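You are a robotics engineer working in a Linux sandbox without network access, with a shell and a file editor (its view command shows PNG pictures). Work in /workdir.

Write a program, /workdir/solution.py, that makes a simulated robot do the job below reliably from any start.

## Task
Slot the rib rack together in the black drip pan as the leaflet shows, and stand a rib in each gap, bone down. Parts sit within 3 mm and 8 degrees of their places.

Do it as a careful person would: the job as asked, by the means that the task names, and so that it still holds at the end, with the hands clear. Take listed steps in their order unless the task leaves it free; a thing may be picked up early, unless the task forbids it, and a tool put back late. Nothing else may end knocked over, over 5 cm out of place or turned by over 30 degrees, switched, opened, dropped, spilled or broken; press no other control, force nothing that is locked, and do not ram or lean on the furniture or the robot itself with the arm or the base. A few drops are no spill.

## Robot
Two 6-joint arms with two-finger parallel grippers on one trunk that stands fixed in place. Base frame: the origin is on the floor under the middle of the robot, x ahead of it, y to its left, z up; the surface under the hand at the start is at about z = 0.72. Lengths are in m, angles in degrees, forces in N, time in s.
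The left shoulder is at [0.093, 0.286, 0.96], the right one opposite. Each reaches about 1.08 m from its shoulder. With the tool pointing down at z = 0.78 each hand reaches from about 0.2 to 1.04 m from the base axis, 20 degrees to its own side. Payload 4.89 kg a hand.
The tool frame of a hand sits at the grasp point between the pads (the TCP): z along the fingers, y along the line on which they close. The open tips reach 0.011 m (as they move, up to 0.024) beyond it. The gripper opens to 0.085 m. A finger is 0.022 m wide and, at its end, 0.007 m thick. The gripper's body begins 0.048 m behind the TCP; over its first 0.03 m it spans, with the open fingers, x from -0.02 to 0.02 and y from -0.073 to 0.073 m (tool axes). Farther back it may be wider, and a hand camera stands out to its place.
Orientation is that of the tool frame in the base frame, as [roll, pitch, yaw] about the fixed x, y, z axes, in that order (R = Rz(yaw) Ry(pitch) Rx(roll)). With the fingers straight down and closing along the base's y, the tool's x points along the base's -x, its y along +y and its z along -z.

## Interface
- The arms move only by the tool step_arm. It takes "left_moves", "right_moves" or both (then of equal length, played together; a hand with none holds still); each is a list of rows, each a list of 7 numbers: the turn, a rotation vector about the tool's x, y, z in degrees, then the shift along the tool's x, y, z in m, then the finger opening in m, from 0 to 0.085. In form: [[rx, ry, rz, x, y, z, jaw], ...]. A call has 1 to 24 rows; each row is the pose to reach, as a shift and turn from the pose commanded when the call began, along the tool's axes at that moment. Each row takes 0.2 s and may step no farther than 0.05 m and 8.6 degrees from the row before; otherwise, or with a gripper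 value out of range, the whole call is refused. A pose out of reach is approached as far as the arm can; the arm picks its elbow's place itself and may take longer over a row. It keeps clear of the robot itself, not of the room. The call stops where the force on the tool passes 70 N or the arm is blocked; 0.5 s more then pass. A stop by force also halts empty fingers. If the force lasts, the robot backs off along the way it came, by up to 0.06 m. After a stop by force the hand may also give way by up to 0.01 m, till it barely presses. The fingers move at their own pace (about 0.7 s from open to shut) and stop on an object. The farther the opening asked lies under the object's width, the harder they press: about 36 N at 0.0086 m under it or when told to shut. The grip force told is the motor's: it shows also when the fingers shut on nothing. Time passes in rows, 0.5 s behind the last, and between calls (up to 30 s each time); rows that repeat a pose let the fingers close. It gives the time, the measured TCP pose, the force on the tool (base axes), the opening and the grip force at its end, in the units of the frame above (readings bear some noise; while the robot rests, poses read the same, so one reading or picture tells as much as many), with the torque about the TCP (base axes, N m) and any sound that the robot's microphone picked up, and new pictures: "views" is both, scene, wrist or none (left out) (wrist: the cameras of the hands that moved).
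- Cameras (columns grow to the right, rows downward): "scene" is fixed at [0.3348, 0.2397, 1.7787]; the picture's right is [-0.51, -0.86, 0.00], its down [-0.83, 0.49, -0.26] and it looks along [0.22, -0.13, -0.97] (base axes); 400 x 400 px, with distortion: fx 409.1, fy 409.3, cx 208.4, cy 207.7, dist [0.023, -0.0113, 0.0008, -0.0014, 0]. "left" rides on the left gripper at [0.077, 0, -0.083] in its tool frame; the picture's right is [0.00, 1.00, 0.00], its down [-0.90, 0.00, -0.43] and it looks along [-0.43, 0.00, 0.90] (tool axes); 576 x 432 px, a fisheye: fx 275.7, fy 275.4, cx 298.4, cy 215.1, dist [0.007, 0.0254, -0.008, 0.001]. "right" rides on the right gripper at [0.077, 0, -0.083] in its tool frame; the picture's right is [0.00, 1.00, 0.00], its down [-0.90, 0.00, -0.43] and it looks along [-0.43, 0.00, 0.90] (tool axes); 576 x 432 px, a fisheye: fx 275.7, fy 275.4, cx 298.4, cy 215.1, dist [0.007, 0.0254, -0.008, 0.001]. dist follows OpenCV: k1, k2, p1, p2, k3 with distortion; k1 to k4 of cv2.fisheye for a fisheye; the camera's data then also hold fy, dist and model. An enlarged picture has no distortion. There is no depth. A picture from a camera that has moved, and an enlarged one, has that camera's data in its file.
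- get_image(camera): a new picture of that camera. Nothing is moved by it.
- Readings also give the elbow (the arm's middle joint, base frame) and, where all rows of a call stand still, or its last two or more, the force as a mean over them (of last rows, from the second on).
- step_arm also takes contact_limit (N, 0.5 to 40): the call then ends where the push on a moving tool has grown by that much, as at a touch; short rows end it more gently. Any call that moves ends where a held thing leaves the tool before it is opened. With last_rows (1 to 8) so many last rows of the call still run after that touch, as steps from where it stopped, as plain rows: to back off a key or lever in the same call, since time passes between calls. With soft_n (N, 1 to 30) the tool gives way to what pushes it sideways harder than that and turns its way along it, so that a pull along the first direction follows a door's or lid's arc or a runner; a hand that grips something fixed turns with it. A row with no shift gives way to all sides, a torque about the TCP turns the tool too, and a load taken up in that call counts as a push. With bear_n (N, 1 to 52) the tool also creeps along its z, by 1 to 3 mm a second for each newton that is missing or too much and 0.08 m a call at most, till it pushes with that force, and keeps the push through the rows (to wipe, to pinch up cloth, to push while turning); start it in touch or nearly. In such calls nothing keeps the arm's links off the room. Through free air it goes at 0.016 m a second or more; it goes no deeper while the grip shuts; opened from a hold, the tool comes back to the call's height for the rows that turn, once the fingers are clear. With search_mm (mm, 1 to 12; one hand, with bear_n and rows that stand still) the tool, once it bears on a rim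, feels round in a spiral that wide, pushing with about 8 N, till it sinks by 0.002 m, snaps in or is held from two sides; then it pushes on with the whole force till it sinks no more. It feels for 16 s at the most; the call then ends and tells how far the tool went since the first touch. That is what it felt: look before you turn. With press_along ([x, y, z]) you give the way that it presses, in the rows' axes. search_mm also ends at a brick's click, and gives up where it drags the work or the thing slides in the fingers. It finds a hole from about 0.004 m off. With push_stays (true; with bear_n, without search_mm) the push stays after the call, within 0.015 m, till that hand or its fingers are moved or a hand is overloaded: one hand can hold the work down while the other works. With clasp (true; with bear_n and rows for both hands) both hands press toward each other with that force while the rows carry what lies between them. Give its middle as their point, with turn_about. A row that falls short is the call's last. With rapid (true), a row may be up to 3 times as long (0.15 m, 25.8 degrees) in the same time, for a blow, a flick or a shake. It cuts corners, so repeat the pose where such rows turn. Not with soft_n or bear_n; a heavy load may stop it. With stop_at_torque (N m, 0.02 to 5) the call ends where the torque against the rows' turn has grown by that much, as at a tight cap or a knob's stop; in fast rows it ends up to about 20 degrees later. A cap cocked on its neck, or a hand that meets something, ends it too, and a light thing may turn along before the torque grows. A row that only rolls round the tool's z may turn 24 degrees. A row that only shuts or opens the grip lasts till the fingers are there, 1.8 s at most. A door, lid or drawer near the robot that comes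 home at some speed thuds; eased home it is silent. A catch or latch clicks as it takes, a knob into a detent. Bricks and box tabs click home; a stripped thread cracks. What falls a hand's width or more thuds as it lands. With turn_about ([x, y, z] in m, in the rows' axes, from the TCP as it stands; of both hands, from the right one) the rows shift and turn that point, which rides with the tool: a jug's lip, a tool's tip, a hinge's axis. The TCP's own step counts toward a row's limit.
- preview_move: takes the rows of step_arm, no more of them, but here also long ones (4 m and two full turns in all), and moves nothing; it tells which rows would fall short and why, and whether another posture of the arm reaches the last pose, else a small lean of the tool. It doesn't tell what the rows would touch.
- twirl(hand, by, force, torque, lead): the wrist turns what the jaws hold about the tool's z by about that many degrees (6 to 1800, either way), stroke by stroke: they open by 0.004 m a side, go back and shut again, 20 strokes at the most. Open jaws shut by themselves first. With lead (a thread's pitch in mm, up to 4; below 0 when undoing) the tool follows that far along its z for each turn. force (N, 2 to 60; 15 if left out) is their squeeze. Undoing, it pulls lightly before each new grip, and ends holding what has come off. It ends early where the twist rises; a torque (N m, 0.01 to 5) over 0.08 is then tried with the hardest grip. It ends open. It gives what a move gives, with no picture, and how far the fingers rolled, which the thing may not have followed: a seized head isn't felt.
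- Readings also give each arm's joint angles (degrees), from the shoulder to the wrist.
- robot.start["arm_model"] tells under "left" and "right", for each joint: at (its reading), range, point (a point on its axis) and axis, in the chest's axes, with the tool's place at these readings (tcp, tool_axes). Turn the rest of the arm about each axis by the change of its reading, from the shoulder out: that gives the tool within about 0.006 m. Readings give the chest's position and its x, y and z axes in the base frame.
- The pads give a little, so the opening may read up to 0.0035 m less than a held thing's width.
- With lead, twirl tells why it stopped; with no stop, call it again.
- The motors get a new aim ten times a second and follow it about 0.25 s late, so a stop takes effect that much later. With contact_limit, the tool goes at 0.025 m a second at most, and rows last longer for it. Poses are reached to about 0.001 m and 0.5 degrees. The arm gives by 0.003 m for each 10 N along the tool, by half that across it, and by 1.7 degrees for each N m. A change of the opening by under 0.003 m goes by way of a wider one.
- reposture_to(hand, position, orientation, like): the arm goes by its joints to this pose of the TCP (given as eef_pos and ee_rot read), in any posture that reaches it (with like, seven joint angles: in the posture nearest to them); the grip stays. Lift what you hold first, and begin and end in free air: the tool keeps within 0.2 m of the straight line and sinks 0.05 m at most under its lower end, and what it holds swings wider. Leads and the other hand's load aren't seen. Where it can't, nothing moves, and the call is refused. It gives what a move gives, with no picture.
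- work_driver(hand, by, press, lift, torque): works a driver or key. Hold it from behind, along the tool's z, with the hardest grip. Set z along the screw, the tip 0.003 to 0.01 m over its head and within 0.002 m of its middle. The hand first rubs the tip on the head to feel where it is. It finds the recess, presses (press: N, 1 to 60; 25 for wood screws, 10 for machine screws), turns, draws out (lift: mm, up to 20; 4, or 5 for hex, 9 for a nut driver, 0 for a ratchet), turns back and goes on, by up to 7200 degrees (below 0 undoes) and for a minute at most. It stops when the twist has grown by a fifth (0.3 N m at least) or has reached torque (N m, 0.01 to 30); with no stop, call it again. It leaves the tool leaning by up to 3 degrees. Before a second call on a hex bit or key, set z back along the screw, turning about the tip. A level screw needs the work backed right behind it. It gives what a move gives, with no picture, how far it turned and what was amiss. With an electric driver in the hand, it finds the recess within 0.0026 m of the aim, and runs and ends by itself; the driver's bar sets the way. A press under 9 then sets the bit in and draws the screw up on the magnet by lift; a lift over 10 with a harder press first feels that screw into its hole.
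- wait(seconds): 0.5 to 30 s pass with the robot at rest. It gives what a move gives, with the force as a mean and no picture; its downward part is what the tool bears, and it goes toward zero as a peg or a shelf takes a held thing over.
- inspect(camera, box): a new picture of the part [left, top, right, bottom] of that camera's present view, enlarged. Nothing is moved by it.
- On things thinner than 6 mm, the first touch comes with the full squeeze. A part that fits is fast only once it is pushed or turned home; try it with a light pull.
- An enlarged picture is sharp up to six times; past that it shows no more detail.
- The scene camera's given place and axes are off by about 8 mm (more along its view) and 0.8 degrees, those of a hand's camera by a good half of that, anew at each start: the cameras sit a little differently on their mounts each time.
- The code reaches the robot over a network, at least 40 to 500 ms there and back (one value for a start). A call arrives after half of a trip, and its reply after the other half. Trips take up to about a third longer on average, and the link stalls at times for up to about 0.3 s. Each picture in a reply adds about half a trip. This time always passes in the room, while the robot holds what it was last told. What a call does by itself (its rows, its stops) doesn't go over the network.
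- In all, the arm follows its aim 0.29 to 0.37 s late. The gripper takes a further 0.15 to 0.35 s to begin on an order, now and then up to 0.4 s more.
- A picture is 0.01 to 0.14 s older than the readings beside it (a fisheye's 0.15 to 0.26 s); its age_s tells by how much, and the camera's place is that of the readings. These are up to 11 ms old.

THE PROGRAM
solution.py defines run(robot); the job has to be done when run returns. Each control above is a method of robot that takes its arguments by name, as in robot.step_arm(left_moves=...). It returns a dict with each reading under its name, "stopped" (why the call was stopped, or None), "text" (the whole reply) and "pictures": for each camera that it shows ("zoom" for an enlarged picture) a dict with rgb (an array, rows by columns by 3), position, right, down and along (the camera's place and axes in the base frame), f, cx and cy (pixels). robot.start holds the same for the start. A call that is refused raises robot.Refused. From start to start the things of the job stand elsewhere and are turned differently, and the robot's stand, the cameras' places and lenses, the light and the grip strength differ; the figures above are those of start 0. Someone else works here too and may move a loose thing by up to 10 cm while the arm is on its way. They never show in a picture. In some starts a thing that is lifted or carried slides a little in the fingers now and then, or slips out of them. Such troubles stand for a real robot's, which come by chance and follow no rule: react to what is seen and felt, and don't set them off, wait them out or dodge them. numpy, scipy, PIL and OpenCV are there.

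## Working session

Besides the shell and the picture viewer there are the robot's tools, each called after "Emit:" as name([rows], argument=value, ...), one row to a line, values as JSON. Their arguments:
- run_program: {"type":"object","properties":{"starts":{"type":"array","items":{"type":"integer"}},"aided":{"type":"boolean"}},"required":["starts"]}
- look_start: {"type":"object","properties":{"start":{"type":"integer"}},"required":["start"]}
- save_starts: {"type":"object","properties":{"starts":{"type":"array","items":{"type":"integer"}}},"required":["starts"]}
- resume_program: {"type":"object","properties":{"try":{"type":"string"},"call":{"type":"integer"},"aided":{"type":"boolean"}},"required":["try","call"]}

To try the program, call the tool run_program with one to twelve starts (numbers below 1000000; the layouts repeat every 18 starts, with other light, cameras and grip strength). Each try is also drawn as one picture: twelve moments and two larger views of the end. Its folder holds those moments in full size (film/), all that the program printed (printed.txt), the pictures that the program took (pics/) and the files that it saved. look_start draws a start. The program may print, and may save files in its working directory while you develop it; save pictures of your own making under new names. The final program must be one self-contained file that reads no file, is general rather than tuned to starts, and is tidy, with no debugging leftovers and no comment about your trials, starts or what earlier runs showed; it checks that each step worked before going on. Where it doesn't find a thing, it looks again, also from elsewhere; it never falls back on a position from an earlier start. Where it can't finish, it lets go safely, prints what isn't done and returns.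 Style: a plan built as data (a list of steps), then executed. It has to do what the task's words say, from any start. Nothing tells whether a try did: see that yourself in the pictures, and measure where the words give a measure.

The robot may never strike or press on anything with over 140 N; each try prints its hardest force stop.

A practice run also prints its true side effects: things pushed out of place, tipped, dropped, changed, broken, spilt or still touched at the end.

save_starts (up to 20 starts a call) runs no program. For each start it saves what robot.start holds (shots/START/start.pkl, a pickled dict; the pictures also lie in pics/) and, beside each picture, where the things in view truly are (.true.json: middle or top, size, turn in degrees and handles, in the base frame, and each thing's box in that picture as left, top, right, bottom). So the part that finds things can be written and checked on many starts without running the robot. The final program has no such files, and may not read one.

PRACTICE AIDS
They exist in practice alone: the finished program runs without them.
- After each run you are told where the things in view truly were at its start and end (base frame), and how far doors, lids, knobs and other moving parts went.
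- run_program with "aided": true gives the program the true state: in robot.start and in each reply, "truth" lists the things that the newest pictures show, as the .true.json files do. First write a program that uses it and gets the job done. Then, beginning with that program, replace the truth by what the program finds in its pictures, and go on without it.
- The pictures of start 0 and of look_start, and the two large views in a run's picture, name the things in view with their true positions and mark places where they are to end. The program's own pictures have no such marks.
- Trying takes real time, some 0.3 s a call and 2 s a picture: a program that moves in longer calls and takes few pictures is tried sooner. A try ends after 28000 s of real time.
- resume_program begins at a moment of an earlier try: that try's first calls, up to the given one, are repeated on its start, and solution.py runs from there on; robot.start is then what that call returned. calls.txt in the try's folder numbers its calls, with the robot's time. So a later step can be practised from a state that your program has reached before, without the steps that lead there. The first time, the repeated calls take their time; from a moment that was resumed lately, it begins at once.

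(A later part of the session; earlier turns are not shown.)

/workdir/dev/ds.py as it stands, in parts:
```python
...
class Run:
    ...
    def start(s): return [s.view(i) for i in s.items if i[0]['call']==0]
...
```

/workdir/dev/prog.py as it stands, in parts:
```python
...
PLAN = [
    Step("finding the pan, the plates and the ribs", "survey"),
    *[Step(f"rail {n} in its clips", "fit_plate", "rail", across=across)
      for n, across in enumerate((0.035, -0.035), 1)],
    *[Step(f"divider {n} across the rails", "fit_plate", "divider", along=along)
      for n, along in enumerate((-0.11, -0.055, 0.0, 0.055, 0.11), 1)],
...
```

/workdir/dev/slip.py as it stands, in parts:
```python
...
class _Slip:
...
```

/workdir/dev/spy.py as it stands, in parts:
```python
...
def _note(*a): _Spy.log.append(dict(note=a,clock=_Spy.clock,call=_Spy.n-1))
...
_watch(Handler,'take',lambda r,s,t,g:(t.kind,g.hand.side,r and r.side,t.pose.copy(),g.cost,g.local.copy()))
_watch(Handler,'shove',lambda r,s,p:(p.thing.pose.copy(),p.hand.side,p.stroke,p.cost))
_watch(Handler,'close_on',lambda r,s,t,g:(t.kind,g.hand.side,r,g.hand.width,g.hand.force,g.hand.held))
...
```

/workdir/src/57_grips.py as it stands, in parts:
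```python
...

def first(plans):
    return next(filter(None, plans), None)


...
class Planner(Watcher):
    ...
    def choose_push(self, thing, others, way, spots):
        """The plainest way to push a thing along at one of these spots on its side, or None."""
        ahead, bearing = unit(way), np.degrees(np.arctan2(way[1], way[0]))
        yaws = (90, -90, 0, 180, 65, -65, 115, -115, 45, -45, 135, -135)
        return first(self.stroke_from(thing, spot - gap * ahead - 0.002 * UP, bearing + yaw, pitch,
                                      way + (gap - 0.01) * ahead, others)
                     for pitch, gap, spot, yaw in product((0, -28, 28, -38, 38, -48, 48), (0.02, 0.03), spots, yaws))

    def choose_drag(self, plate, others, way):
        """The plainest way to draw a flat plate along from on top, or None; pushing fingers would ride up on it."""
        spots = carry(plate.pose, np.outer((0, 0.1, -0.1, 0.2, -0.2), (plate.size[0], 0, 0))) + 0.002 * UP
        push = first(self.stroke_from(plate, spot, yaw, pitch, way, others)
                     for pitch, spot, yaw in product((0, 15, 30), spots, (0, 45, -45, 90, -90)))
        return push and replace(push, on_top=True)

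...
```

```bash
cd /workdir; sed -i 's/def first(plans)/def first_of(plans)/; s/return first(self.stroke_from(thing/return first_of(self.stroke_from(thing/; s/push = first(self/push = first_of(self/' src/57_grips.py src/65_job.py; python3 - <<'E'
p='/workdir/src/57_grips.py'; s=open(p).read()
s=s.replace('''bearing + yaw, pitch,
                                      way + (gap - 0.01) * ahead, others)
                     for pitch, gap''','''bearing + yaw, pitch,
                                         way + (gap - 0.01) * ahead, others)
                        for pitch, gap''')
s=s.replace('''way, others)
                     for pitch, spot, yaw''','''way, others)
                        for pitch, spot, yaw''')
open(p,'w').write(s)
E
sed -n 168,222p src/57_grips.py
cat > dev/randplate2.py <<'E'
# ---- dev only: early plate slips, no ribs
_run0=_run
def _run(robot):
    rng=np.random.default_rng(int(np.asarray(robot.start['pictures']['scene']['rgb']).sum()))
    _Slip.plan={('rail',int(rng.integers(0,2))):int(rng.integers(3,9)),('divider',int(rng.integers(0,4))):int(rng.integers(3,9))}
    PLAN[:]=[s for s in PLAN if s.action in('survey','fit_plate','withdraw')]
    _note('plan',_Slip.plan); _run0(robot)
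E
sed -i "s/p.hand.side,p.stroke,p.cost))/p.hand.side,p.stroke,p.cost,p.on_top))/" dev/spy.py; cat dev/brief.py; python3 dev/build.py spy slip randplate2; awk 'length>120' dev/prog.py; cd dev;  OMP_NUM_THREADS=1 OPENBLAS_NUM_THREADS=1 python3 offline.py
```

```text
    def stroke_from(self, thing, tip, yaw, pitch, stroke, others):
        """The stroke that shut fingers make from this place, by the arm that has most room for it, or None."""
        tool = shift(*tip + 0.011 * abs(np.sin(np.radians(pitch))) * UP) @ downward(yaw, pitch) @ shift(z=-FINGER_TIP)
        poses = [raised(pose, rise) for pose in (tool, moved(tool, stroke)) for rise in (0, 0.08)]
        hands = [hand for hand in self.hands.values() if all(self.allows(hand, pose) for pose in poses)]
        if (hands and abs(heading(tool)) < 150
                and clearance(sweep(raised(tool, 0.005), 0.045 * UP), 0, [thing, *others]) > 0.003
                and clearance(sweep(raised(tool, 0.005), stroke), 0, others) > 0.003):
            return Push(max(hands, key=lambda hand: self.room(hand, tool)), thing, tool, stroke)
        return None

    def choose_push(self, thing, others, way, spots):
        """The plainest way to push a thing along at one of these spots on its side, or None."""
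        ahead, bearing = unit(way), np.degrees(np.arctan2(way[1], way[0]))
        yaws = (90, -90, 0, 180, 65, -65, 115, -115, 45, -45, 135, -135)
        return first_of(self.stroke_from(thing, spot - gap * ahead - 0.002 * UP, bearing + yaw, pitch,
                                         way + (gap - 0.01) * ahead, others)
                        for pitch, gap, spot, yaw in product((0, -28, 28, -38, 38, -48, 48), (0.02, 0.03), spots, yaws))

    def choose_drag(self, plate, others, way):
        """The plainest way to draw a flat plate along from on top, or None; pushing fingers would ride up on it."""
        spots = carry(plate.pose, np.outer((0, 0.1, -0.1, 0.2, -0.2), (plate.size[0], 0, 0))) + 0.002 * UP
        push = first_of(self.stroke_from(plate, spot, yaw, pitch, way, others)
                        for pitch, spot, yaw in product((0, 15, 30), spots, (0, 45, -45, 90, -90)))
        return push and replace(push, on_top=True)

    def slides_freely(self, thing, others, way):
        """Whether a thing can slide this way without running into another or toward the table's edges."""
        path = np.array([body_points(thing.at(pose)) for pose in sweep(thing.pose, way)])
        gaps = [box_distance(path, other).min(axis=1) for other in others if box_distance(thing.place, other) < 0.3]
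        before, after = (np.abs(place - self.pan.place) - (0.14, 0.3, 1) for place in (thing.place, thing.place + way))
        return (all(gap.min() > min(gap[0], 0.004) - 0.003 for gap in gaps)
                and (after <= np.maximum(before, 0) + 0.005).all())

    def plan_push(self, thing, goal):
        """The push after which a part is easiest to grip; failing that, one that makes it lie differently."""
        others, half, best = self.things(but=thing), thing.size / 2, None
        axes = [0] + [axis for axis in (1, 2) if abs(thing.pose[2, axis]) < 0.5 and half[axis] > 0.01]
        for distance, axis, sign in product((0.025, 0.04, 0.06, 0.1, 0.15, 0.18), axes, (1, -1)):
            way = distance * unit(sign * thing.pose[:3, axis] * [1, 1, 0])
            if best and best.cost < distance / 0.06 or not self.slides_freely(thing, others, way):
                continue
            asides = np.outer((0, 0.02, -0.02), (1, 0, 0)) if axis else np.outer((0, -0.4, -0.7), (0, 0, half[2]))
            spots = carry(thing.pose, asides - sign * half * np.eye(3)[axis])
            flat = thing.kind != "rib" and abs(thing.pose[2, 1]) > 0.96
            push = flat and self.choose_drag(thing, others, way) or self.choose_push(thing, others, way, spots)
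            if push:
                after = thing.at(moved(thing.pose, way))
                on_stand = [(np.abs(carry(inverse(self.stand.pose), place)[:2]) < self.stand.size[:2] / 2 - 0.015).all()
                            for place in (thing.place, after.place)]
                grip = on_stand[0] == on_stand[1] and self.plan_grip(after, goal, others)
                push.cost = grip.cost + distance / 0.06 if grip else 30 + abs(distance - 0.06)
                best = cheapest([best, push])
        return best
from lg import *
import os
for pat in sys.argv[1:]:
  for d in sorted(glob.glob('/workdir/runs/'+pat)):
    if not os.path.exists(d+'/log.pkl'): continue
    out=[]
    for e in pickle.load(open(d+'/log.pkl','rb')):
        if 'note' not in e:
            if e.get('stopped') and 'as much as' not in e['stopped'] and 'bear_n' not in e['kw']: out.append(f"!!{e['call']}:{e['stopped'][:30]}")
            continue
        n=e['note']; k=n[0]
        if len(n)>1 and isinstance(n[1],str) and n[1]=='raised': out.append(f"{k}:{n[2][:8]}@{e['call']}")
        elif k=='take': out.append(n[1][0:2]+(n[3] or 'NO')[0].upper()+('' if n[3] else f"@{e['call']}"))
        elif k=='adjust_rib': out.append('adj'+n[1][-1]+('' if n[2] else f"NO@{e['call']}"))
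        elif k=='SLIP': out.append(f"SLIP-{n[1]}@{e['call']}")
        elif k=='feel_height' and (n[2] is None or abs(n[2])>0.001): out.append(f"h={n[2] and round(n[2]*1000,1)}@{e['call']}")
        elif k=='work_in' and n[2]>0.0025: out.append(f"w{n[2]*1000:.0f}")
        elif k in('shove','hand_over','set_down'): out.append(f"{k}@{e['call']}")
        elif k=='gather': out.append(f"g({n[2]},{n[3]})")
        elif k=='find_fallen': out.append(f"ff={n[2]}")
        elif k=='locate_ribs': out.append(f"lr{n[1]}"+''.join(f"/{x[3]}" for x in n[2] if x[3]>10))
        elif k=='crash': out.append('CRASH '+n[1][-100:])
    print(os.path.basename(d),*out)
2234 lines
0 [0.71 0.04] l0.2 l1.4 r0.4 r5.0 l0.4 l0.4 [l 160 t28 h-88 3.0] l0.5 | r0.2 r0.2 r0.2 r0.2 2s
1 [ 0.76 -0.01] l0.2 l2.1 r0.4 r6.2 r0.4 r1.5 [l 160 t28 h-82 2.9] r0.4 | r0.2 r0.2 r0.2 r0.6 1s
2 [ 0.76 -0.01] l0.2 l3.4 r0.4 r1.5 l1.5 [l 160 t28 h-109 2.9] r0.4 [l 190 t28 h-84 3.4] r0.4 | r0.2 r0.2 r0.2 r1.5 2s
3 no stand
4 [ 0.76 -0.06] r0.2 r0.9 r0.0 r1.4 r0.4 r2.3 r0.4 | r0.2 r0.2 r0.2 r0.5 0s
5 [ 0.76 -0.06] r0.2 r2.1 r0.0 r2.2 r0.4 r3.2 r0.4 | r0.2 r0.2 r0.2 none[ 1.   -0.26] 1s
6 [ 0.76 -0.01] l0.2 l1.0 r0.4 r3.7 r0.4 r4.8 r1.4 | r0.2 r0.2 r0.2 r0.5 0s
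7 [0.76 0.09] l0.2 l0.9 l0.4 l2.8 l0.4 l5.7 l0.4 | l0.2 r0.2 r0.2 r0.2 0s
8 [ 0.76 -0.02] l0.2 r2.1 r0.4 r3.7 r0.4 l0.8 [l 160 t28 h-90 2.9] r0.4 | r0.2 r0.2 r0.2 r0.2 1s
9 [ 0.76 -0.21] r0.2 r0.9 r0.0 r0.0 r0.0 r0.4 r0.0 | r0.2 r0.2 r0.2 r0.2 0s
10 [0.76 0.04] l0.2 l1.3 r1.4 l1.4 l1.4 [l 190 t28 h-93 3.4] l0.4 [l 70 t28 h-93 6.2] l5.2 | r0.2 r0.2 r0.2 r1.4 3s
11 [ 0.76 -0.11] r0.5 r3.8 r0.4 r2.9 r0.4 r4.8 r1.2 | r0.1 r0.2 r0.2 r0.6 0s
12 [ 0.76 -0.01] l0.2 l2.2 r1.4 r4.2 l3.8 [l 160 t28 h-117 3.9] r1.4 [l 70 t28 h-117 30.0] [l 110 t28 h-92 4.8] | r0.2 r0.2 r0.2 r0.4 2s
13 [ 0.71 -0.11] r0.2 r0.9 r0.0 r1.5 r0.0 r1.5 r0.0 | r0.2 r0.2 r0.2 r0.2 0s
14 [ 0.76 -0.01] r0.2 l2.0 r0.4 r3.7 l0.6 l0.4 [l 70 t28 h-94 3.3] r2.3 | r0.1 r0.2 r1.4 r2.8 2s
15 [0.71 0.04] l0.2 l0.9 r0.4 r5.8 r1.4 l1.4 [l 190 t28 h-90 3.5] l0.5 | r0.1 r0.2 r0.2 r0.5 1s
16 [ 0.76 -0.01] l0.2 l1.7 r1.2 r1.5 r2.3 [l 110 t28 h-110 3.1] r1.5 [l 160 t28 h-110 4.0] r1.5 | r0.2 r0.2 r0.2 r1.4 2s
17 [ 0.76 -0.01] l0.2 l3.2 r0.4 r4.3 l1.1 l0.8 [l 70 t28 h-93 4.1] r3.1 | r0.2 r2.5 r0.2 l2.8 4s
```

Emit:
run_program(starts=[262,263,264,265,266,267,268,269,270,271,272,278], aided=true)

```text
start 262: the program ran to its end; ended at 1058 s after 457 calls; force stops 0; side effects: none; picture: runs/043_start262/film.png
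truly, at the start (base frame, m): long slotted rail middle [0.743, 0.249, 0.746], turned -3.0 degrees; long slotted rail middle [0.745, 0.284, 0.746], turned -3.0 degrees; divider plate middle [0.671, 0.323, 0.76], turned -3.0 degrees; divider plate middle [0.823, 0.315, 0.76], turned -3.0 degrees; divider plate middle [0.673, 0.358, 0.76], turned -3.0 degrees; divider plate middle [0.825, 0.35, 0.76], turned -3.0 degrees; divider plate middle [0.675, 0.393, 0.76], turned -3.0 degrees; rubbed beef rib middle [0.649, -0.249, 0.75], turned -88.0 degrees; rubbed beef rib middle [0.923, -0.029, 0.746], turned -106.0 degrees; rubbed beef rib middle [0.789, -0.25, 0.75], turned -89.0 degrees; rubbed beef rib middle [0.859, -0.25, 0.75], turned -92.0 degrees; white rib tray middle [0.754, -0.249, 0.727], turned -90.0 degrees; grooved plate stand middle [0.747, 0.319, 0.73], turned -93.0 degrees; black drip pan middle [0.76, 0.043, 0.732], turned -90.0 degrees; glaze cup middle [0.68, -0.396, 0.735], turned -90.0 degrees; slaw cup middle [0.8, -0.396, 0.735], turned -90.0 degrees
truly, at the end (base frame, m): long slotted rail middle [0.795, 0.04, 0.742], turned -89.0 degrees; long slotted rail middle [0.725, 0.04, 0.742], turned 91.0 degrees; divider plate middle [0.761, -0.07, 0.762], turned 0.0 degrees; divider plate middle [0.759, 0.095, 0.762], turned 1.0 degrees; divider plate middle [0.76, 0.04, 0.762], turned 1.0 degrees; divider plate middle [0.759, 0.15, 0.762], turned 0.0 degrees; divider plate middle [0.761, -0.015, 0.762], turned 0.0 degrees; rubbed beef rib middle [0.649, -0.249, 0.75], turned -88.0 degrees; rubbed beef rib middle [0.923, -0.029, 0.746], turned -106.0 degrees; rubbed beef rib middle [0.789, -0.25, 0.75], turned -89.0 degrees; rubbed beef rib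 middle [0.859, -0.25, 0.75], turned -92.0 degrees; brown takeaway box left lid wing middle [0.627, -0.593, 0.721], turned to 0.0 degrees (shut 90.0, open 0.0); brown takeaway box left back ear middle [0.617, -0.705, 0.721], turned to 0.0 degrees (shut 90.0, open 0.0); glaze cup middle [0.68, -0.396, 0.735], turned -90.0 degrees
truly, parts that move: brown takeaway box lid flap turns from 90 (shut) to 0 (open) degrees: 0 at the start, 0 to 0 on the way, 0 at the end; brown takeaway box left lid wing turns from 90 (shut) to 0 (open) degrees: 0 at the start, 0 to 0 on the way, 0 at the end; brown takeaway box left back ear turns from 90 (shut) to 0 (open) degrees: 0 at the start, 0 to 0 on the way, 0 at the end

start 263: the program ran to its end; ended at 561 s after 304 calls; force stops 0; side effects: none; picture: runs/043_start263/film.png
truly, at the start (base frame, m): long slotted rail middle [0.81, 0.09, 0.746], turned -3.0 degrees; long slotted rail middle [0.812, 0.125, 0.746], turned -3.0 degrees; divider plate middle [0.738, 0.164, 0.76], turned -3.0 degrees; divider plate middle [0.89, 0.156, 0.76], turned -3.0 degrees; divider plate middle [0.74, 0.199, 0.76], turned -3.0 degrees; divider plate middle [0.891, 0.191, 0.76], turned -3.0 degrees; divider plate middle [0.742, 0.234, 0.76], turned -3.0 degrees; rubbed beef rib middle [0.618, -0.386, 0.75], turned -89.0 degrees; rubbed beef rib middle [0.931, -0.172, 0.746], turned -91.0 degrees; rubbed beef rib middle [0.719, -0.401, 0.75], turned 59.0 degrees; rubbed beef rib middle [0.848, -0.406, 0.75], turned 91.0 degrees; black drip pan middle [0.76, -0.107, 0.732], turned -90.0 degrees; white rib tray middle [0.723, -0.389, 0.727], turned -91.0 degrees; grooved plate stand middle [0.814, 0.16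, 0.73], turned -93.0 degrees; glaze cup middle [0.68, -0.546, 0.735], turned -90.0 degrees
truly, at the end (base frame, m): long slotted rail middle [0.795, -0.108, 0.742], turned 90.0 degrees; long slotted rail middle [0.725, -0.107, 0.742], turned 90.0 degrees; divider plate middle [0.76, -0.217, 0.762], turned -1.0 degrees; divider plate middle [0.76, -0.162, 0.762], turned -1.0 degrees; divider plate middle [0.76, -0.107, 0.762], turned -1.0 degrees; divider plate middle [0.76, -0.052, 0.762], turned -1.0 degrees; divider plate middle [0.76, 0.003, 0.762], turned 0.0 degrees; rubbed beef rib middle [0.618, -0.386, 0.75], turned -89.0 degrees; rubbed beef rib middle [0.931, -0.172, 0.746], turned -91.0 degrees; rubbed beef rib middle [0.719, -0.401, 0.75], turned 59.0 degrees; rubbed beef rib middle [0.848, -0.406, 0.75], turned 91.0 degrees; glaze cup middle [0.68, -0.546, 0.735], turned -90.0 degrees; brown takeaway box left lid wing middle [0.627, -0.743, 0.721], turned to 0.0 degrees (shut 90.0, open 0.0)
truly, parts that move: brown takeaway box lid flap turns from 90 (shut) to 0 (open) degrees: 0 at the start, 0 to 0 on the way, 0 at the end; brown takeaway box left lid wing turns from 90 (shut) to 0 (open) degrees: 0 at the start, 0 to 0 on the way, 0 at the end

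start 264: the program ran to its end; ended at 1248 s after 549 calls; force stops 0; side effects: none; picture: runs/043_start264/film.png
truly, at the start (base frame, m): long slotted rail middle [0.812, 0.207, 0.746], turned -2.0 degrees; long slotted rail middle [0.813, 0.242, 0.746], turned -2.0 degrees; divider plate middle [0.738, 0.279, 0.76], turned -2.0 degrees; divider plate middle [0.89, 0.274, 0.76], turned -2.0 degrees; divider plate middle [0.739, 0.314, 0.76], turned -2.0 degrees; divider plate middle [0.891, 0.309, 0.76], turned -2.0 degrees; divider plate middle [0.74, 0.349, 0.76], turned -2.0 degrees; rubbed beef rib middle [0.645, -0.292, 0.75], turned -88.0 degrees; rubbed beef rib middle [0.73, -0.286, 0.75], turned 99.0 degrees; rubbed beef rib middle [0.943, -0.175, 0.746], turned -2.0 degrees; rubbed beef rib middle [0.855, -0.292, 0.75], turned -92.0 degrees; grooved plate stand middle [0.814, 0.277, 0.73], turned -92.0 degrees; white rib tray middle [0.75, -0.292, 0.727], turned -90.0 degrees; black drip pan middle [0.76, -0.007, 0.732], turned -90.0 degrees; glaze cup middle [0.68, -0.446, 0.735], turned -90.0 degrees; slaw cup middle [0.8, -0.446, 0.735], turned -90.0 degrees
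truly, at the end (base frame, m): long slotted rail middle [0.794, -0.006, 0.742], turned 90.0 degrees; long slotted rail middle [0.724, -0.006, 0.742], turned -90.0 degrees; divider plate middle [0.759, -0.115, 0.762], turned 0.0 degrees; divider plate middle [0.633, 0.171, 0.735], turned -2.0 degrees; divider plate middle [0.759, -0.06, 0.762], turned 0.0 degrees; divider plate middle [0.885, 0.317, 0.76], turned -2.0 degrees; divider plate middle [0.759, -0.006, 0.762], turned 0.0 degrees; rubbed beef rib middle [0.645, -0.292, 0.75], turned -88.0 degrees; rubbed beef rib middle [0.73, -0.286, 0.75], turned 99.0 degrees; rubbed beef rib middle [0.943, -0.175, 0.746], turned -2.0 degrees; rubbed beef rib middle [0.855, -0.292, 0.75], turned -92.0 degrees; brown takeaway box left lid wing middle [0.627, -0.643, 0.721], turned to 0.0 degrees (shut 90.0, open 0.0); glaze cup middle [0.68, -0.446, 0.735], turned -90.0 degrees; brown takeaway box left back ear middle [0.617, -0.755, 0.721], turned to 0.0 degrees (shut 90.0, open 0.0)
truly, parts that move: brown takeaway box lid flap turns from 90 (shut) to 0 (open) degrees: 0 at the start, 0 to 0 on the way, 0 at the end; brown takeaway box left lid wing turns from 90 (shut) to 0 (open) degrees: 0 at the start, 0 to 0 on the way, 0 at the end; brown takeaway box left back ear turns from 90 (shut) to 0 (open) degrees: 0 at the start, 0 to 0 on the way, 0 at the end
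Stopped: a divider could not be fitted. Not done: divider 4 across the rails; divider 5 across the rails; hands clear.

start 265: the program ran to its end; ended at 477 s after 257 calls; force stops 0; side effects: none; picture: runs/043_start265/film.png
truly, at the start (base frame, m): long slotted rail middle [0.766, 0.103, 0.746], turned 8.0 degrees; long slotted rail middle [0.761, 0.137, 0.746], turned 8.0 degrees; divider plate middle [0.681, 0.161, 0.76], turned 8.0 degrees; divider plate middle [0.831, 0.183, 0.76], turned 8.0 degrees; divider plate middle [0.676, 0.196, 0.76], turned 8.0 degrees; divider plate middle [0.826, 0.218, 0.76], turned 8.0 degrees; divider plate middle [0.671, 0.23, 0.76], turned 8.0 degrees; rubbed beef rib middle [0.614, -0.406, 0.75], turned -87.0 degrees; rubbed beef rib middle [0.684, -0.404, 0.75], turned -92.0 degrees; rubbed beef rib middle [0.754, -0.403, 0.75], turned -88.0 degrees; rubbed beef rib middle [0.824, -0.401, 0.75], turned -91.0 degrees; grooved plate stand middle [0.756, 0.172, 0.73], turned -82.0 degrees; black drip pan middle [0.71, -0.107, 0.732], turned -90.0 degrees; white rib tray middle [0.719, -0.404, 0.727], turned -89.0 degrees; glaze cup middle [0.63, -0.546, 0.735], turned -90.0 degrees
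truly, at the end (base frame, m): long slotted rail middle [0.675, -0.107, 0.742], turned 90.0 degrees; long slotted rail middle [0.745, -0.107, 0.742], turned 90.0 degrees; divider plate middle [0.71, -0.218, 0.762], turned 0.0 degrees; divider plate middle [0.71, -0.163, 0.762], turned 0.0 degrees; divider plate middle [0.71, -0.108, 0.762], turned 0.0 degrees; divider plate middle [0.71, -0.053, 0.762], turned 0.0 degrees; divider plate middle [0.71, 0.002, 0.762], turned 0.0 degrees; rubbed beef rib middle [0.614, -0.406, 0.75], turned -87.0 degrees; rubbed beef rib middle [0.684, -0.404, 0.75], turned -92.0 degrees; rubbed beef rib middle [0.754, -0.403, 0.75], turned -88.0 degrees; rubbed beef rib middle [0.824, -0.401, 0.75], turned -91.0 degrees; glaze cup middle [0.63, -0.546, 0.735], turned -90.0 degrees; brown takeaway box left lid wing middle [0.577, -0.743, 0.721], turned to 0.0 degrees (shut 90.0, open 0.0); brown takeaway box lid flap middle [0.69, -0.643, 0.721], turned to 0.0 degrees (shut 90.0, open 0.0)
truly, parts that move: brown takeaway box lid flap turns from 90 (shut) to 0 (open) degrees: 0 at the start, 0 to 0 on the way, 0 at the end; brown takeaway box left lid wing turns from 90 (shut) to 0 (open) degrees: 0 at the start, 0 to 0 on the way, 0 at the end

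start 266: the program ran to its end; ended at 529 s after 282 calls; force stops 0; side effects: none; picture: runs/043_start266/film.png
truly, at the start (base frame, m): long slotted rail middle [0.706, 0.202, 0.746], turned -4.0 degrees; long slotted rail middle [0.709, 0.237, 0.746], turned -4.0 degrees; divider plate middle [0.635, 0.277, 0.76], turned -4.0 degrees; divider plate middle [0.787, 0.266, 0.76], turned -4.0 degrees; divider plate middle [0.638, 0.312, 0.76], turned -4.0 degrees; divider plate middle [0.79, 0.301, 0.76], turned -4.0 degrees; divider plate middle [0.641, 0.347, 0.76], turned -4.0 degrees; rubbed beef rib middle [0.627, -0.296, 0.75], turned -88.0 degrees; rubbed beef rib middle [0.77, -0.302, 0.75], turned 23.0 degrees; rubbed beef rib middle [0.929, 0.049, 0.746], turned 73.0 degrees; rubbed beef rib middle [0.959, -0.281, 0.746], turned 109.0 degrees; grooved plate stand middle [0.711, 0.271, 0.73], turned -94.0 degrees; white rib tray middle [0.732, -0.296, 0.727], turned -90.0 degrees; glaze cup middle [0.68, -0.446, 0.735], turned -90.0 degrees; slaw cup middle [0.8, -0.446, 0.735], turned -90.0 degrees; black drip pan middle [0.76, -0.007, 0.732], turned -90.0 degrees
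truly, at the end (base frame, m): long slotted rail middle [0.795, -0.007, 0.742], turned -90.0 degrees; long slotted rail middle [0.725, -0.007, 0.742], turned -90.0 degrees; divider plate middle [0.76, -0.117, 0.762], turned 0.0 degrees; divider plate middle [0.76, -0.062, 0.762], turned 0.0 degrees; divider plate middle [0.76, -0.008, 0.762], turned 0.0 degrees; divider plate middle [0.759, 0.103, 0.762], turned 0.0 degrees; divider plate middle [0.76, 0.048, 0.762], turned 0.0 degrees; rubbed beef rib middle [0.627, -0.296, 0.75], turned -88.0 degrees; rubbed beef rib middle [0.77, -0.302, 0.75], turned 23.0 degrees; rubbed beef rib middle [0.929, 0.049, 0.746], turned 73.0 degrees; rubbed beef rib middle [0.959, -0.281, 0.746], turned 109.0 degrees; brown takeaway box left lid wing middle [0.627, -0.643, 0.721], turned to 0.0 degrees (shut 90.0, open 0.0); glaze cup middle [0.68, -0.446, 0.735], turned -90.0 degrees; brown takeaway box left back ear middle [0.617, -0.755, 0.721], turned to 0.0 degrees (shut 90.0, open 0.0)
truly, parts that move: brown takeaway box lid flap turns from 90 (shut) to 0 (open) degrees: 0 at the start, 0 to 0 on the way, 0 at the end; brown takeaway box left lid wing turns from 90 (shut) to 0 (open) degrees: 0 at the start, 0 to 0 on the way, 0 at the end; brown takeaway box left back ear turns from 90 (shut) to 0 (open) degrees: 0 at the start, 0 to 0 on the way, 0 at the end

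start 267: the program ran to its end; ended at 1349 s after 541 calls; force stops 0; side effects: none; picture: runs/043_start267/film.png
truly, at the start (base frame, m): long slotted rail middle [0.704, 0.237, 0.746], turned 0.0 degrees; long slotted rail middle [0.704, 0.272, 0.746], turned 0.0 degrees; divider plate middle [0.628, 0.308, 0.76], turned 0.0 degrees; divider plate middle [0.78, 0.307, 0.76], turned 0.0 degrees; divider plate middle [0.628, 0.343, 0.76], turned 0.0 degrees; divider plate middle [0.78, 0.342, 0.76], turned 0.0 degrees; divider plate middle [0.629, 0.378, 0.76], turned 0.0 degrees; rubbed beef rib middle [0.584, -0.232, 0.75], turned -93.0 degrees; rubbed beef rib middle [0.654, -0.238, 0.75], turned -98.0 degrees; rubbed beef rib middle [0.875, -0.04, 0.746], turned -121.0 degrees; rubbed beef rib middle [0.753, -0.248, 0.75], turned -49.0 degrees; grooved plate stand middle [0.704, 0.307, 0.73], turned -90.0 degrees; white rib tray middle [0.688, -0.241, 0.727], turned -95.0 degrees; black drip pan middle [0.71, 0.043, 0.732], turned -90.0 degrees; glaze cup middle [0.63, -0.396, 0.735], turned -90.0 degrees; slaw cup middle [0.75, -0.396, 0.735], turned -90.0 degrees
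truly, at the end (base frame, m): long slotted rail middle [0.702, 0.207, 0.735], turned 0.0 degrees; long slotted rail middle [0.745, 0.043, 0.742], turned 90.0 degrees; divider plate middle [0.628, 0.308, 0.76], turned 0.0 degrees; divider plate middle [0.78, 0.307, 0.76], turned 0.0 degrees; divider plate middle [0.629, 0.343, 0.76], turned 0.0 degrees; divider plate middle [0.78, 0.342, 0.76], turned 0.0 degrees; divider plate middle [0.629, 0.378, 0.76], turned 0.0 degrees; rubbed beef rib middle [0.584, -0.232, 0.75], turned -93.0 degrees; rubbed beef rib middle [0.654, -0.238, 0.75], turned -98.0 degrees; rubbed beef rib middle [0.875, -0.04, 0.746], turned -121.0 degrees; rubbed beef rib middle [0.753, -0.248, 0.75], turned -49.0 degrees; brown takeaway box left lid wing middle [0.577, -0.593, 0.721], turned to 0.0 degrees (shut 90.0, open 0.0); brown takeaway box left back ear middle [0.567, -0.705, 0.721], turned to 0.0 degrees (shut 90.0, open 0.0); glaze cup middle [0.63, -0.396, 0.735], turned -90.0 degrees; brown takeaway box lid middle [0.69, -0.596, 0.721], turned to 0.0 degrees (shut 90.0, open 0.0); brown takeaway box lid flap middle [0.69, -0.493, 0.721], turned to 0.0 degrees (shut 90.0, open 0.0)
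truly, parts that move: brown takeaway box lid flap turns from 90 (shut) to 0 (open) degrees: 0 at the start, 0 to 0 on the way, 0 at the end; brown takeaway box left lid wing turns from 90 (shut) to 0 (open) degrees: 0 at the start, 0 to 0 on the way, 0 at the end; brown takeaway box left back ear turns from 90 (shut) to 0 (open) degrees: 0 at the start, 0 to 0 on the way, 0 at the end; brown takeaway box lid turns from 90 (shut) to 0 (open) degrees: 0 at the start, 0 to 0 on the way, 0 at the end
Stopped: a rail could not be fitted. Not done: rail 2 in its clips; divider 1 across the rails; divider 2 across the rails; divider 3 across the rails; divider 4 across the rails; divider 5 across the rails; hands clear.

start 268: the program ran to its end; ended at 750 s after 339 calls; force stops 0; side effects: none; picture: runs/043_start268/film.png
truly, at the start (base frame, m): long slotted rail middle [0.804, 0.196, 0.746], turned 5.0 degrees; long slotted rail middle [0.801, 0.23, 0.746], turned 5.0 degrees; divider plate middle [0.722, 0.258, 0.76], turned 5.0 degrees; divider plate middle [0.874, 0.272, 0.76], turned 5.0 degrees; divider plate middle [0.719, 0.293, 0.76], turned 5.0 degrees; divider plate middle [0.87, 0.307, 0.76], turned 5.0 degrees; divider plate middle [0.716, 0.328, 0.76], turned 5.0 degrees; rubbed beef rib middle [0.64, -0.293, 0.75], turned -89.0 degrees; rubbed beef rib middle [0.71, -0.294, 0.75], turned -94.0 degrees; rubbed beef rib middle [0.78, -0.294, 0.75], turned -90.0 degrees; rubbed beef rib middle [0.989, -0.312, 0.746], turned -107.0 degrees; grooved plate stand middle [0.798, 0.265, 0.73], turned -85.0 degrees; black drip pan middle [0.76, -0.007, 0.732], turned -90.0 degrees; white rib tray middle [0.745, -0.294,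 0.727], turned -91.0 degrees
truly, at the end (base frame, m): long slotted rail middle [0.795, -0.007, 0.742], turned 90.0 degrees; long slotted rail middle [0.725, -0.007, 0.742], turned 90.0 degrees; divider plate middle [0.759, -0.117, 0.762], turned 0.0 degrees; divider plate middle [0.759, 0.049, 0.762], turned 0.0 degrees; divider plate middle [0.76, -0.062, 0.762], turned 0.0 degrees; divider plate middle [0.76, 0.104, 0.762], turned 0.0 degrees; divider plate middle [0.76, -0.007, 0.762], turned 0.0 degrees; rubbed beef rib middle [0.64, -0.293, 0.75], turned -89.0 degrees; rubbed beef rib middle [0.71, -0.294, 0.75], turned -94.0 degrees; rubbed beef rib middle [0.78, -0.294, 0.75], turned -90.0 degrees; rubbed beef rib middle [0.989, -0.312, 0.746], turned -107.0 degrees; brown takeaway box left lid wing middle [0.627, -0.643, 0.721], turned to 0.0 degrees (shut 90.0, open 0.0); glaze cup middle [0.68, -0.446, 0.735], turned -90.0 degrees; brown takeaway box left back ear middle [0.617, -0.755, 0.721], turned to 0.0 degrees (shut 90.0, open 0.0)
truly, parts that move: brown takeaway box lid flap turns from 90 (shut) to 0 (open) degrees: 0 at the start, 0 to 0 on the way, 0 at the end; brown takeaway box left lid wing turns from 90 (shut) to 0 (open) degrees: 0 at the start, 0 to 0 on the way, 0 at the end; brown takeaway box left back ear turns from 90 (shut) to 0 (open) degrees: 0 at the start, 0 to 0 on the way, 0 at the end

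start 269: the simulator could not run this start; take another

start 270: the program ran to its end; ended at 617 s after 293 calls; force stops 0; side effects: none; picture: runs/043_start270/film.png
truly, at the start (base frame, m): long slotted rail middle [0.68, 0.251, 0.746], turned 2.0 degrees; long slotted rail middle [0.678, 0.286, 0.746], turned 2.0 degrees; divider plate middle [0.601, 0.318, 0.76], turned 2.0 degrees; divider plate middle [0.753, 0.324, 0.76], turned 2.0 degrees; divider plate middle [0.6, 0.353, 0.76], turned 2.0 degrees; divider plate middle [0.752, 0.359, 0.76], turned 2.0 degrees; divider plate middle [0.598, 0.388, 0.76], turned 2.0 degrees; rubbed beef rib middle [0.6, -0.238, 0.75], turned -92.0 degrees; rubbed beef rib middle [0.67, -0.243, 0.75], turned -97.0 degrees; rubbed beef rib middle [0.74, -0.248, 0.75], turned -93.0 degrees; rubbed beef rib middle [0.809, -0.253, 0.75], turned -96.0 degrees; grooved plate stand middle [0.677, 0.321, 0.73], turned -88.0 degrees; white rib tray middle [0.705, -0.245, 0.727], turned -94.0 degrees; black drip pan middle [0.71, 0.043, 0.732], turned -90.0 degrees; glaze cup middle [0.63, -0.396, 0.735], turned -90.0 degrees; slaw cup middle [0.75, -0.396, 0.735], turned -90.0 degrees
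truly, at the end (base frame, m): long slotted rail middle [0.676, 0.044, 0.742], turned 90.0 degrees; long slotted rail middle [0.746, 0.045, 0.742], turned -90.0 degrees; divider plate middle [0.711, -0.066, 0.762], turned 0.0 degrees; divider plate middle [0.711, -0.01, 0.762], turned 0.0 degrees; divider plate middle [0.711, 0.045, 0.762], turned 0.0 degrees; divider plate middle [0.71, 0.154, 0.762], turned 1.0 degrees; divider plate middle [0.71, 0.099, 0.762], turned 0.0 degrees; rubbed beef rib middle [0.6, -0.238, 0.75], turned -92.0 degrees; rubbed beef rib middle [0.67, -0.243, 0.75], turned -97.0 degrees; rubbed beef rib middle [0.74, -0.248, 0.75], turned -93.0 degrees; rubbed beef rib middle [0.809, -0.253, 0.75], turned -96.0 degrees; brown takeaway box left lid wing middle [0.577, -0.593, 0.721], turned to 0.0 degrees (shut 90.0, open 0.0); brown takeaway box left back ear middle [0.567, -0.705, 0.721], turned to 0.0 degrees (shut 90.0, open 0.0); glaze cup middle [0.63, -0.396, 0.735], turned -90.0 degrees; brown takeaway box lid middle [0.69, -0.596, 0.721], turned to 0.0 degrees (shut 90.0, open 0.0); brown takeaway box lid flap middle [0.69, -0.493, 0.721], turned to 0.0 degrees (shut 90.0, open 0.0)
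truly, parts that move: brown takeaway box lid flap turns from 90 (shut) to 0 (open) degrees: 0 at the start, 0 to 0 on the way, 0 at the end; brown takeaway box left lid wing turns from 90 (shut) to 0 (open) degrees: 0 at the start, 0 to 0 on the way, 0 at the end; brown takeaway box left back ear turns from 90 (shut) to 0 (open) degrees: 0 at the start, 0 to 0 on the way, 0 at the end; brown takeaway box lid turns from 90 (shut) to 0 (open) degrees: 0 at the start, 0 to 0 on the way, 0 at the end

start 271: the program ran to its end; ended at 821 s after 366 calls; force stops 0; side effects: none; picture: runs/043_start271/film.png
truly, at the start (base frame, m): long slotted rail middle [0.758, 0.204, 0.746], turned 8.0 degrees; long slotted rail middle [0.754, 0.239, 0.746], turned 8.0 degrees; divider plate middle [0.674, 0.264, 0.76], turned 8.0 degrees; divider plate middle [0.825, 0.284, 0.76], turned 8.0 degrees; divider plate middle [0.669, 0.298, 0.76], turned 8.0 degrees; divider plate middle [0.82, 0.318, 0.76], turned 8.0 degrees; divider plate middle [0.665, 0.333, 0.76], turned 8.0 degrees; rubbed beef rib middle [0.594, -0.134, 0.746], turned -112.0 degrees; rubbed beef rib middle [0.684, -0.3, 0.75], turned -93.0 degrees; rubbed beef rib middle [0.754, -0.3, 0.75], turned -89.0 degrees; rubbed beef rib middle [0.951, -0.247, 0.746], turned 82.0 degrees; grooved plate stand middle [0.749, 0.274, 0.73], turned -82.0 degrees; black drip pan middle [0.76, -0.007, 0.732], turned -90.0 degrees; white rib tray middle [0.719, -0.3, 0.727], turned -90.0 degrees
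truly, at the end (base frame, m): long slotted rail middle [0.795, -0.007, 0.742], turned -90.0 degrees; long slotted rail middle [0.725, -0.007, 0.742], turned -90.0 degrees; divider plate middle [0.759, -0.117, 0.762], turned 0.0 degrees; divider plate middle [0.759, -0.062, 0.762], turned 0.0 degrees; divider plate middle [0.62, 0.311, 0.765], turned 8.0 degrees; divider plate middle [0.819, 0.319, 0.76], turned 8.0 degrees; divider plate middle [0.663, 0.336, 0.76], turned 8.0 degrees; rubbed beef rib middle [0.594, -0.134, 0.746], turned -112.0 degrees; rubbed beef rib middle [0.684, -0.3, 0.75], turned -93.0 degrees; rubbed beef rib middle [0.754, -0.3, 0.75], turned -89.0 degrees; rubbed beef rib middle [0.951, -0.247, 0.746], turned 82.0 degrees; brown takeaway box left lid wing middle [0.627, -0.643, 0.721], turned to 0.0 degrees (shut 90.0, open 0.0); glaze cup middle [0.68, -0.446, 0.735], turned -90.0 degrees; brown takeaway box left back ear middle [0.617, -0.755, 0.721], turned to 0.0 degrees (shut 90.0, open 0.0)
truly, parts that move: brown takeaway box lid flap turns from 90 (shut) to 0 (open) degrees: 0 at the start, 0 to 0 on the way, 0 at the end; brown takeaway box left lid wing turns from 90 (shut) to 0 (open) degrees: 0 at the start, 0 to 0 on the way, 0 at the end; brown takeaway box left back ear turns from 90 (shut) to 0 (open) degrees: 0 at the start, 0 to 0 on the way, 0 at the end
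Stopped: the left hand's way is blocked. Not done: divider 3 across the rails; divider 4 across the rails; divider 5 across the rails; hands clear.

start 272: the program ran to its end; ended at 701 s after 378 calls; force stops 0; side effects: none; picture: runs/043_start272/film.png
truly, at the start (base frame, m): long slotted rail middle [0.775, 0.209, 0.746], turned 6.0 degrees; long slotted rail middle [0.772, 0.244, 0.746], turned 6.0 degrees; divider plate middle [0.692, 0.271, 0.76], turned 6.0 degrees; divider plate middle [0.844, 0.287, 0.76], turned 6.0 degrees; divider plate middle [0.689, 0.306, 0.76], turned 6.0 degrees; divider plate middle [0.84, 0.321, 0.76], turned 6.0 degrees; divider plate middle [0.685, 0.341, 0.76], turned 6.0 degrees; rubbed beef rib middle [0.569, -0.327, 0.746], turned -85.0 degrees; rubbed beef rib middle [0.727, -0.294, 0.75], turned -96.0 degrees; rubbed beef rib middle [0.946, -0.226, 0.746], turned -90.0 degrees; rubbed beef rib middle [0.867, -0.302, 0.75], turned -95.0 degrees; grooved plate stand middle [0.768, 0.279, 0.73], turned -84.0 degrees; white rib tray middle [0.762, -0.296, 0.727], turned -93.0 degrees; glaze cup middle [0.68, -0.446, 0.735], turned -90.0 degrees; slaw cup middle [0.8, -0.446, 0.735], turned -90.0 degrees; black drip pan middle [0.76, -0.007, 0.732], turned -90.0 degrees
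truly, at the end (base frame, m): long slotted rail middle [0.795, -0.006, 0.742], turned -90.0 degrees; long slotted rail middle [0.725, -0.006, 0.742], turned -90.0 degrees; divider plate middle [0.76, -0.116, 0.762], turned 0.0 degrees; divider plate middle [0.759, 0.049, 0.762], turned 0.0 degrees; divider plate middle [0.759, -0.006, 0.762], turned 0.0 degrees; divider plate middle [0.759, 0.104, 0.762], turned 0.0 degrees; divider plate middle [0.76, -0.061, 0.762], turned 0.0 degrees; rubbed beef rib middle [0.569, -0.327, 0.746], turned -85.0 degrees; rubbed beef rib middle [0.727, -0.294, 0.75], turned -96.0 degrees; rubbed beef rib middle [0.946, -0.226, 0.746], turned -90.0 degrees; rubbed beef rib middle [0.867, -0.302, 0.75], turned -95.0 degrees; brown takeaway box left lid wing middle [0.627, -0.643, 0.721], turned to 0.0 degrees (shut 90.0, open 0.0); glaze cup middle [0.68, -0.446, 0.735], turned -90.0 degrees; brown takeaway box left back ear middle [0.617, -0.755, 0.721], turned to 0.0 degrees (shut 90.0, open 0.0)
truly, parts that move: brown takeaway box lid flap turns from 90 (shut) to 0 (open) degrees: 0 at the start, 0 to 0 on the way, 0 at the end; brown takeaway box left lid wing turns from 90 (shut) to 0 (open) degrees: 0 at the start, 0 to 0 on the way, 0 at the end; brown takeaway box left back ear turns from 90 (shut) to 0 (open) degrees: 0 at the start, 0 to 0 on the way, 0 at the end

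start 278: the program ran to its end; ended at 573 s after 311 calls; force stops 0; side effects: none; picture: runs/043_start278/film.png
truly, at the start (base frame, m): long slotted rail middle [0.711, 0.203, 0.746], turned 0.0 degrees; long slotted rail middle [0.71, 0.238, 0.746], turned 0.0 degrees; divider plate middle [0.634, 0.273, 0.76], turned 0.0 degrees; divider plate middle [0.786, 0.273, 0.76], turned 0.0 degrees; divider plate middle [0.634, 0.308, 0.76], turned 0.0 degrees; divider plate middle [0.786, 0.308, 0.76], turned 0.0 degrees; divider plate middle [0.634, 0.343, 0.76], turned 0.0 degrees; rubbed beef rib middle [0.61, -0.293, 0.75], turned -89.0 degrees; rubbed beef rib middle [0.68, -0.294, 0.75], turned -94.0 degrees; rubbed beef rib middle [0.75, -0.296, 0.75], turned -90.0 degrees; rubbed beef rib middle [0.922, -0.288, 0.746], turned -100.0 degrees; grooved plate stand middle [0.71, 0.273, 0.73], turned -90.0 degrees; white rib tray middle [0.715, -0.295, 0.727], turned -91.0 degrees; glaze cup middle [0.68, -0.446, 0.735], turned -90.0 degrees; black drip pan middle [0.76, -0.007, 0.732], turned -90.0 degrees; slaw cup middle [0.8, -0.446, 0.735], turned -90.0 degrees
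truly, at the end (base frame, m): long slotted rail middle [0.795, -0.006, 0.742], turned -90.0 degrees; long slotted rail middle [0.725, -0.006, 0.742], turned -90.0 degrees; divider plate middle [0.759, -0.116, 0.762], turned 0.0 degrees; divider plate middle [0.759, -0.061, 0.762], turned 0.0 degrees; divider plate middle [0.759, -0.006, 0.762], turned 0.0 degrees; divider plate middle [0.76, 0.104, 0.762], turned 0.0 degrees; divider plate middle [0.76, 0.048, 0.762], turned 0.0 degrees; rubbed beef rib middle [0.61, -0.293, 0.75], turned -89.0 degrees; rubbed beef rib middle [0.68, -0.294, 0.75], turned -94.0 degrees; rubbed beef rib middle [0.75, -0.296, 0.75], turned -90.0 degrees; rubbed beef rib middle [0.922, -0.288, 0.746], turned -100.0 degrees; brown takeaway box left lid wing middle [0.627, -0.643, 0.721], turned to 0.0 degrees (shut 90.0, open 0.0); glaze cup middle [0.68, -0.446, 0.735], turned -90.0 degrees; brown takeaway box left back ear middle [0.617, -0.755, 0.721], turned to 0.0 degrees (shut 90.0, open 0.0)
truly, parts that move: brown takeaway box lid flap turns from 90 (shut) to 0 (open) degrees: 0 at the start, 0 to 0 on the way, 0 at the end; brown takeaway box left lid wing turns from 90 (shut) to 0 (open) degrees: 0 at the start, 0 to 0 on the way, 0 at the end; brown takeaway box left back ear turns from 90 (shut) to 0 (open) degrees: 0 at the start, 0 to 0 on the way, 0 at the end
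```

```bash
cd /workdir/dev; export OMP_NUM_THREADS=1 OPENBLAS_NUM_THREADS=1; python3 brief.py '043_*' | cut -c1-700; python3 drops.py '043_*'
```

```text
043_start262 SLIP-rail@44 take:Dropped(@44 g(0,0) raL raL diL diL SLIP-divider@129 lower:Dropped(@129 ff=107/0.44 g(0,1) diL shove@187 ff=35/0.32 ff=101/0.34 ff=115/0.74 g(0,1) shove@260 ff=116/0.52 g(0,1) shove@291 ff=116/0.66 g(0,1) shove@321 ff=112/0.65 g(0,1) hand_over@366 diR shove@392 g(0,0) diL shove@426 g(0,0) diL
043_start263 raR w4 raR SLIP-rail@81 lower:Dropped(@81 ff=0/0.67 g(0,1) raR diR SLIP-divider@140 lower:Dropped(@140 ff=51/0.55 g(0,1) diR diR diR take:Dropped(@241 g(0,0) diR diR
043_start264 raL SLIP-rail@77 take:Dropped(@77 ff=96/0.64 g(0,1) shove@106 ff=92/0.75 g(0,1) hand_over@152 raR diR diR diL w4 shove@261 g(0,0) shove@273 g(0,0) diR SLIP-divider@293 lower:Dropped(@293 ff=62/0.51 g(0,1) shove@331 ff=69/0.48 g(0,1) shove@368 ff=62/0.65 g(0,1) shove@398 ff=63/0.63 g(0,1) shove@428 ff=64/0.63 g(0,1) shove@459 ff=63/0.66 g(0,1) shove@490 ff=64/0.62 g(0,1) shove@521 ff=65/0.71 g(0,1)
043_start265 SLIP-rail@45 take:Dropped(@45 ff=93/0.70 g(0,1) raR hand_over@113 raL SLIP-divider@138 take:Dropped(@138 g(0,0) diR diR diR diR diR
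043_start266 raL raL SLIP-rail@78 lower:Dropped(@78 ff=0/0.63 g(0,1) raL SLIP-divider@148 take:Dropped(@148 g(0,0) diR diR diL diL shove@249 g(0,0) diR
043_start267 raL SLIP-rail@45 lower:Dropped(@45 ff=0/0.49 g(0,1) raL shove@104 ff=41/0.47 g(0,1) shove@142 ff=41/0.36 g(0,1) shove@179 ff=43/0.33 ff=33/0.36 ff=2/0.47 g(0,1) raN@262 raN@272 shove@279 ff=41/0.45 g(0,1) shove@316 ff=41/0.35 ff=73/0.34 ff=0/0.58 g(0,1) raN@398 raN@408 shove@415 ff=42/0.40 ff=44/0.41 ff=112/0.36 ff=67/0.31 ff=74/0.34 ff=3/0.44 g(0,1)
043_start268 SLIP-rail@44 take:Dropped(@44 g(0,0) raL raL diR diR diR SLIP-divider@152 lower:Dropped(@152 ff=89/0.65 g(0,1) shove@184 ff=45/0.28 ff=89/0.73 g(0,1) hand_over@248 diR shove@268 g(0,0) diR shove@307 g(0,0) diR
043_start270 SLIP-rail@44 take:Dropped(@44 ff=92/0.69 g(0,1) raL w3 hand_over@123 raR SLIP-divider@148 take:Dropped(@148 g(0,0) diL diR diL diL shove@252 g(0,0) diL w19
043_start271 raL raL SLIP-rail@84 lower:Dropped(@84 ff=1/0.64 g(0,1) raL diR diR SLIP-divider@198 take:Dropped(@198 ff=36/0.61 g(0,1) shove@230 ff=40/0.47 g(0,1) shove@266 ff=48/0.31 ff=39/0.64 ff=1/0.38 g(0,1) shove@327 ff=39/0.51 g(0,1) !!360:stopped in row 5 (left hand):  !!362:stopped in row 3 (left hand):  !!363:stopped in row 1 (left hand):  take:Trouble(@363
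043_start272 raL raL SLIP-rail@67 lower:Dropped(@67 ff=1/0.62 g(0,1) raL diR diR SLIP-divider@150 lower:Dropped(@150 ff=59/0.50 g(0,1) shove@187 ff=59/0.57 g(0,1) shove@217 ff=53/0.51 g(0,1) diL diL shove@299 g(0,0) diR shove@346 g(0,0) diL
043_start278 raL raL SLIP-rail@68 lower:Dropped(@68 ff=0/0.64 g(0,1) raL w3 diR diR diR diL SLIP-divider@213 lower:Dropped(@213 ff=89/0.72 g(0,1) hand_over@258 diR shove@280 g(0,0) diL
043/262 129  ('div', [-67, 185, 18], -3.0, 122) 
043/263 81  ('rail', [42, 197, 39], 11.0, 0) 
043/263 140  ('div', [-17, 158, 24], -3.0, 51) 
043/264 77  ('rail', [52, 265, 22], -2.0, 90) FAIL
043/264 293  ('div', [-18, 174, 16], -1.0, 62) FAIL
043/265 45  ('rail', [58, 198, 22], 9.0, 90) 
043/266 78  ('rail', [-47, 204, 39], -17.0, 0) 
043/267 45  ('rail', [-4, 165, 15], 0.0, 39) FAIL
043/268 152  ('div', [-39, 291, 22], 5.0, 90) 
043/270 44  ('rail', [-31, 209, 22], 1.0, 90) 
043/270 148  ('div', [-117, 277, 40], 2.0, 6) 
043/271 84  ('rail', [-10, 215, 39], -5.0, 0) FAIL
043/271 198  ('div', [-93, 323, 45], 8.0, 35) FAIL
043/272 67  ('rail', [6, 200, 41], 25.0, 2) 
043/272 150  ('div', [-17, 169, 19], 5.0, 58) 
043/278 68  ('rail', [-50, 224, 39], 8.0, 0) 
043/278 213  ('div', [-170, 213, 22], 0.0, 90) 
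```

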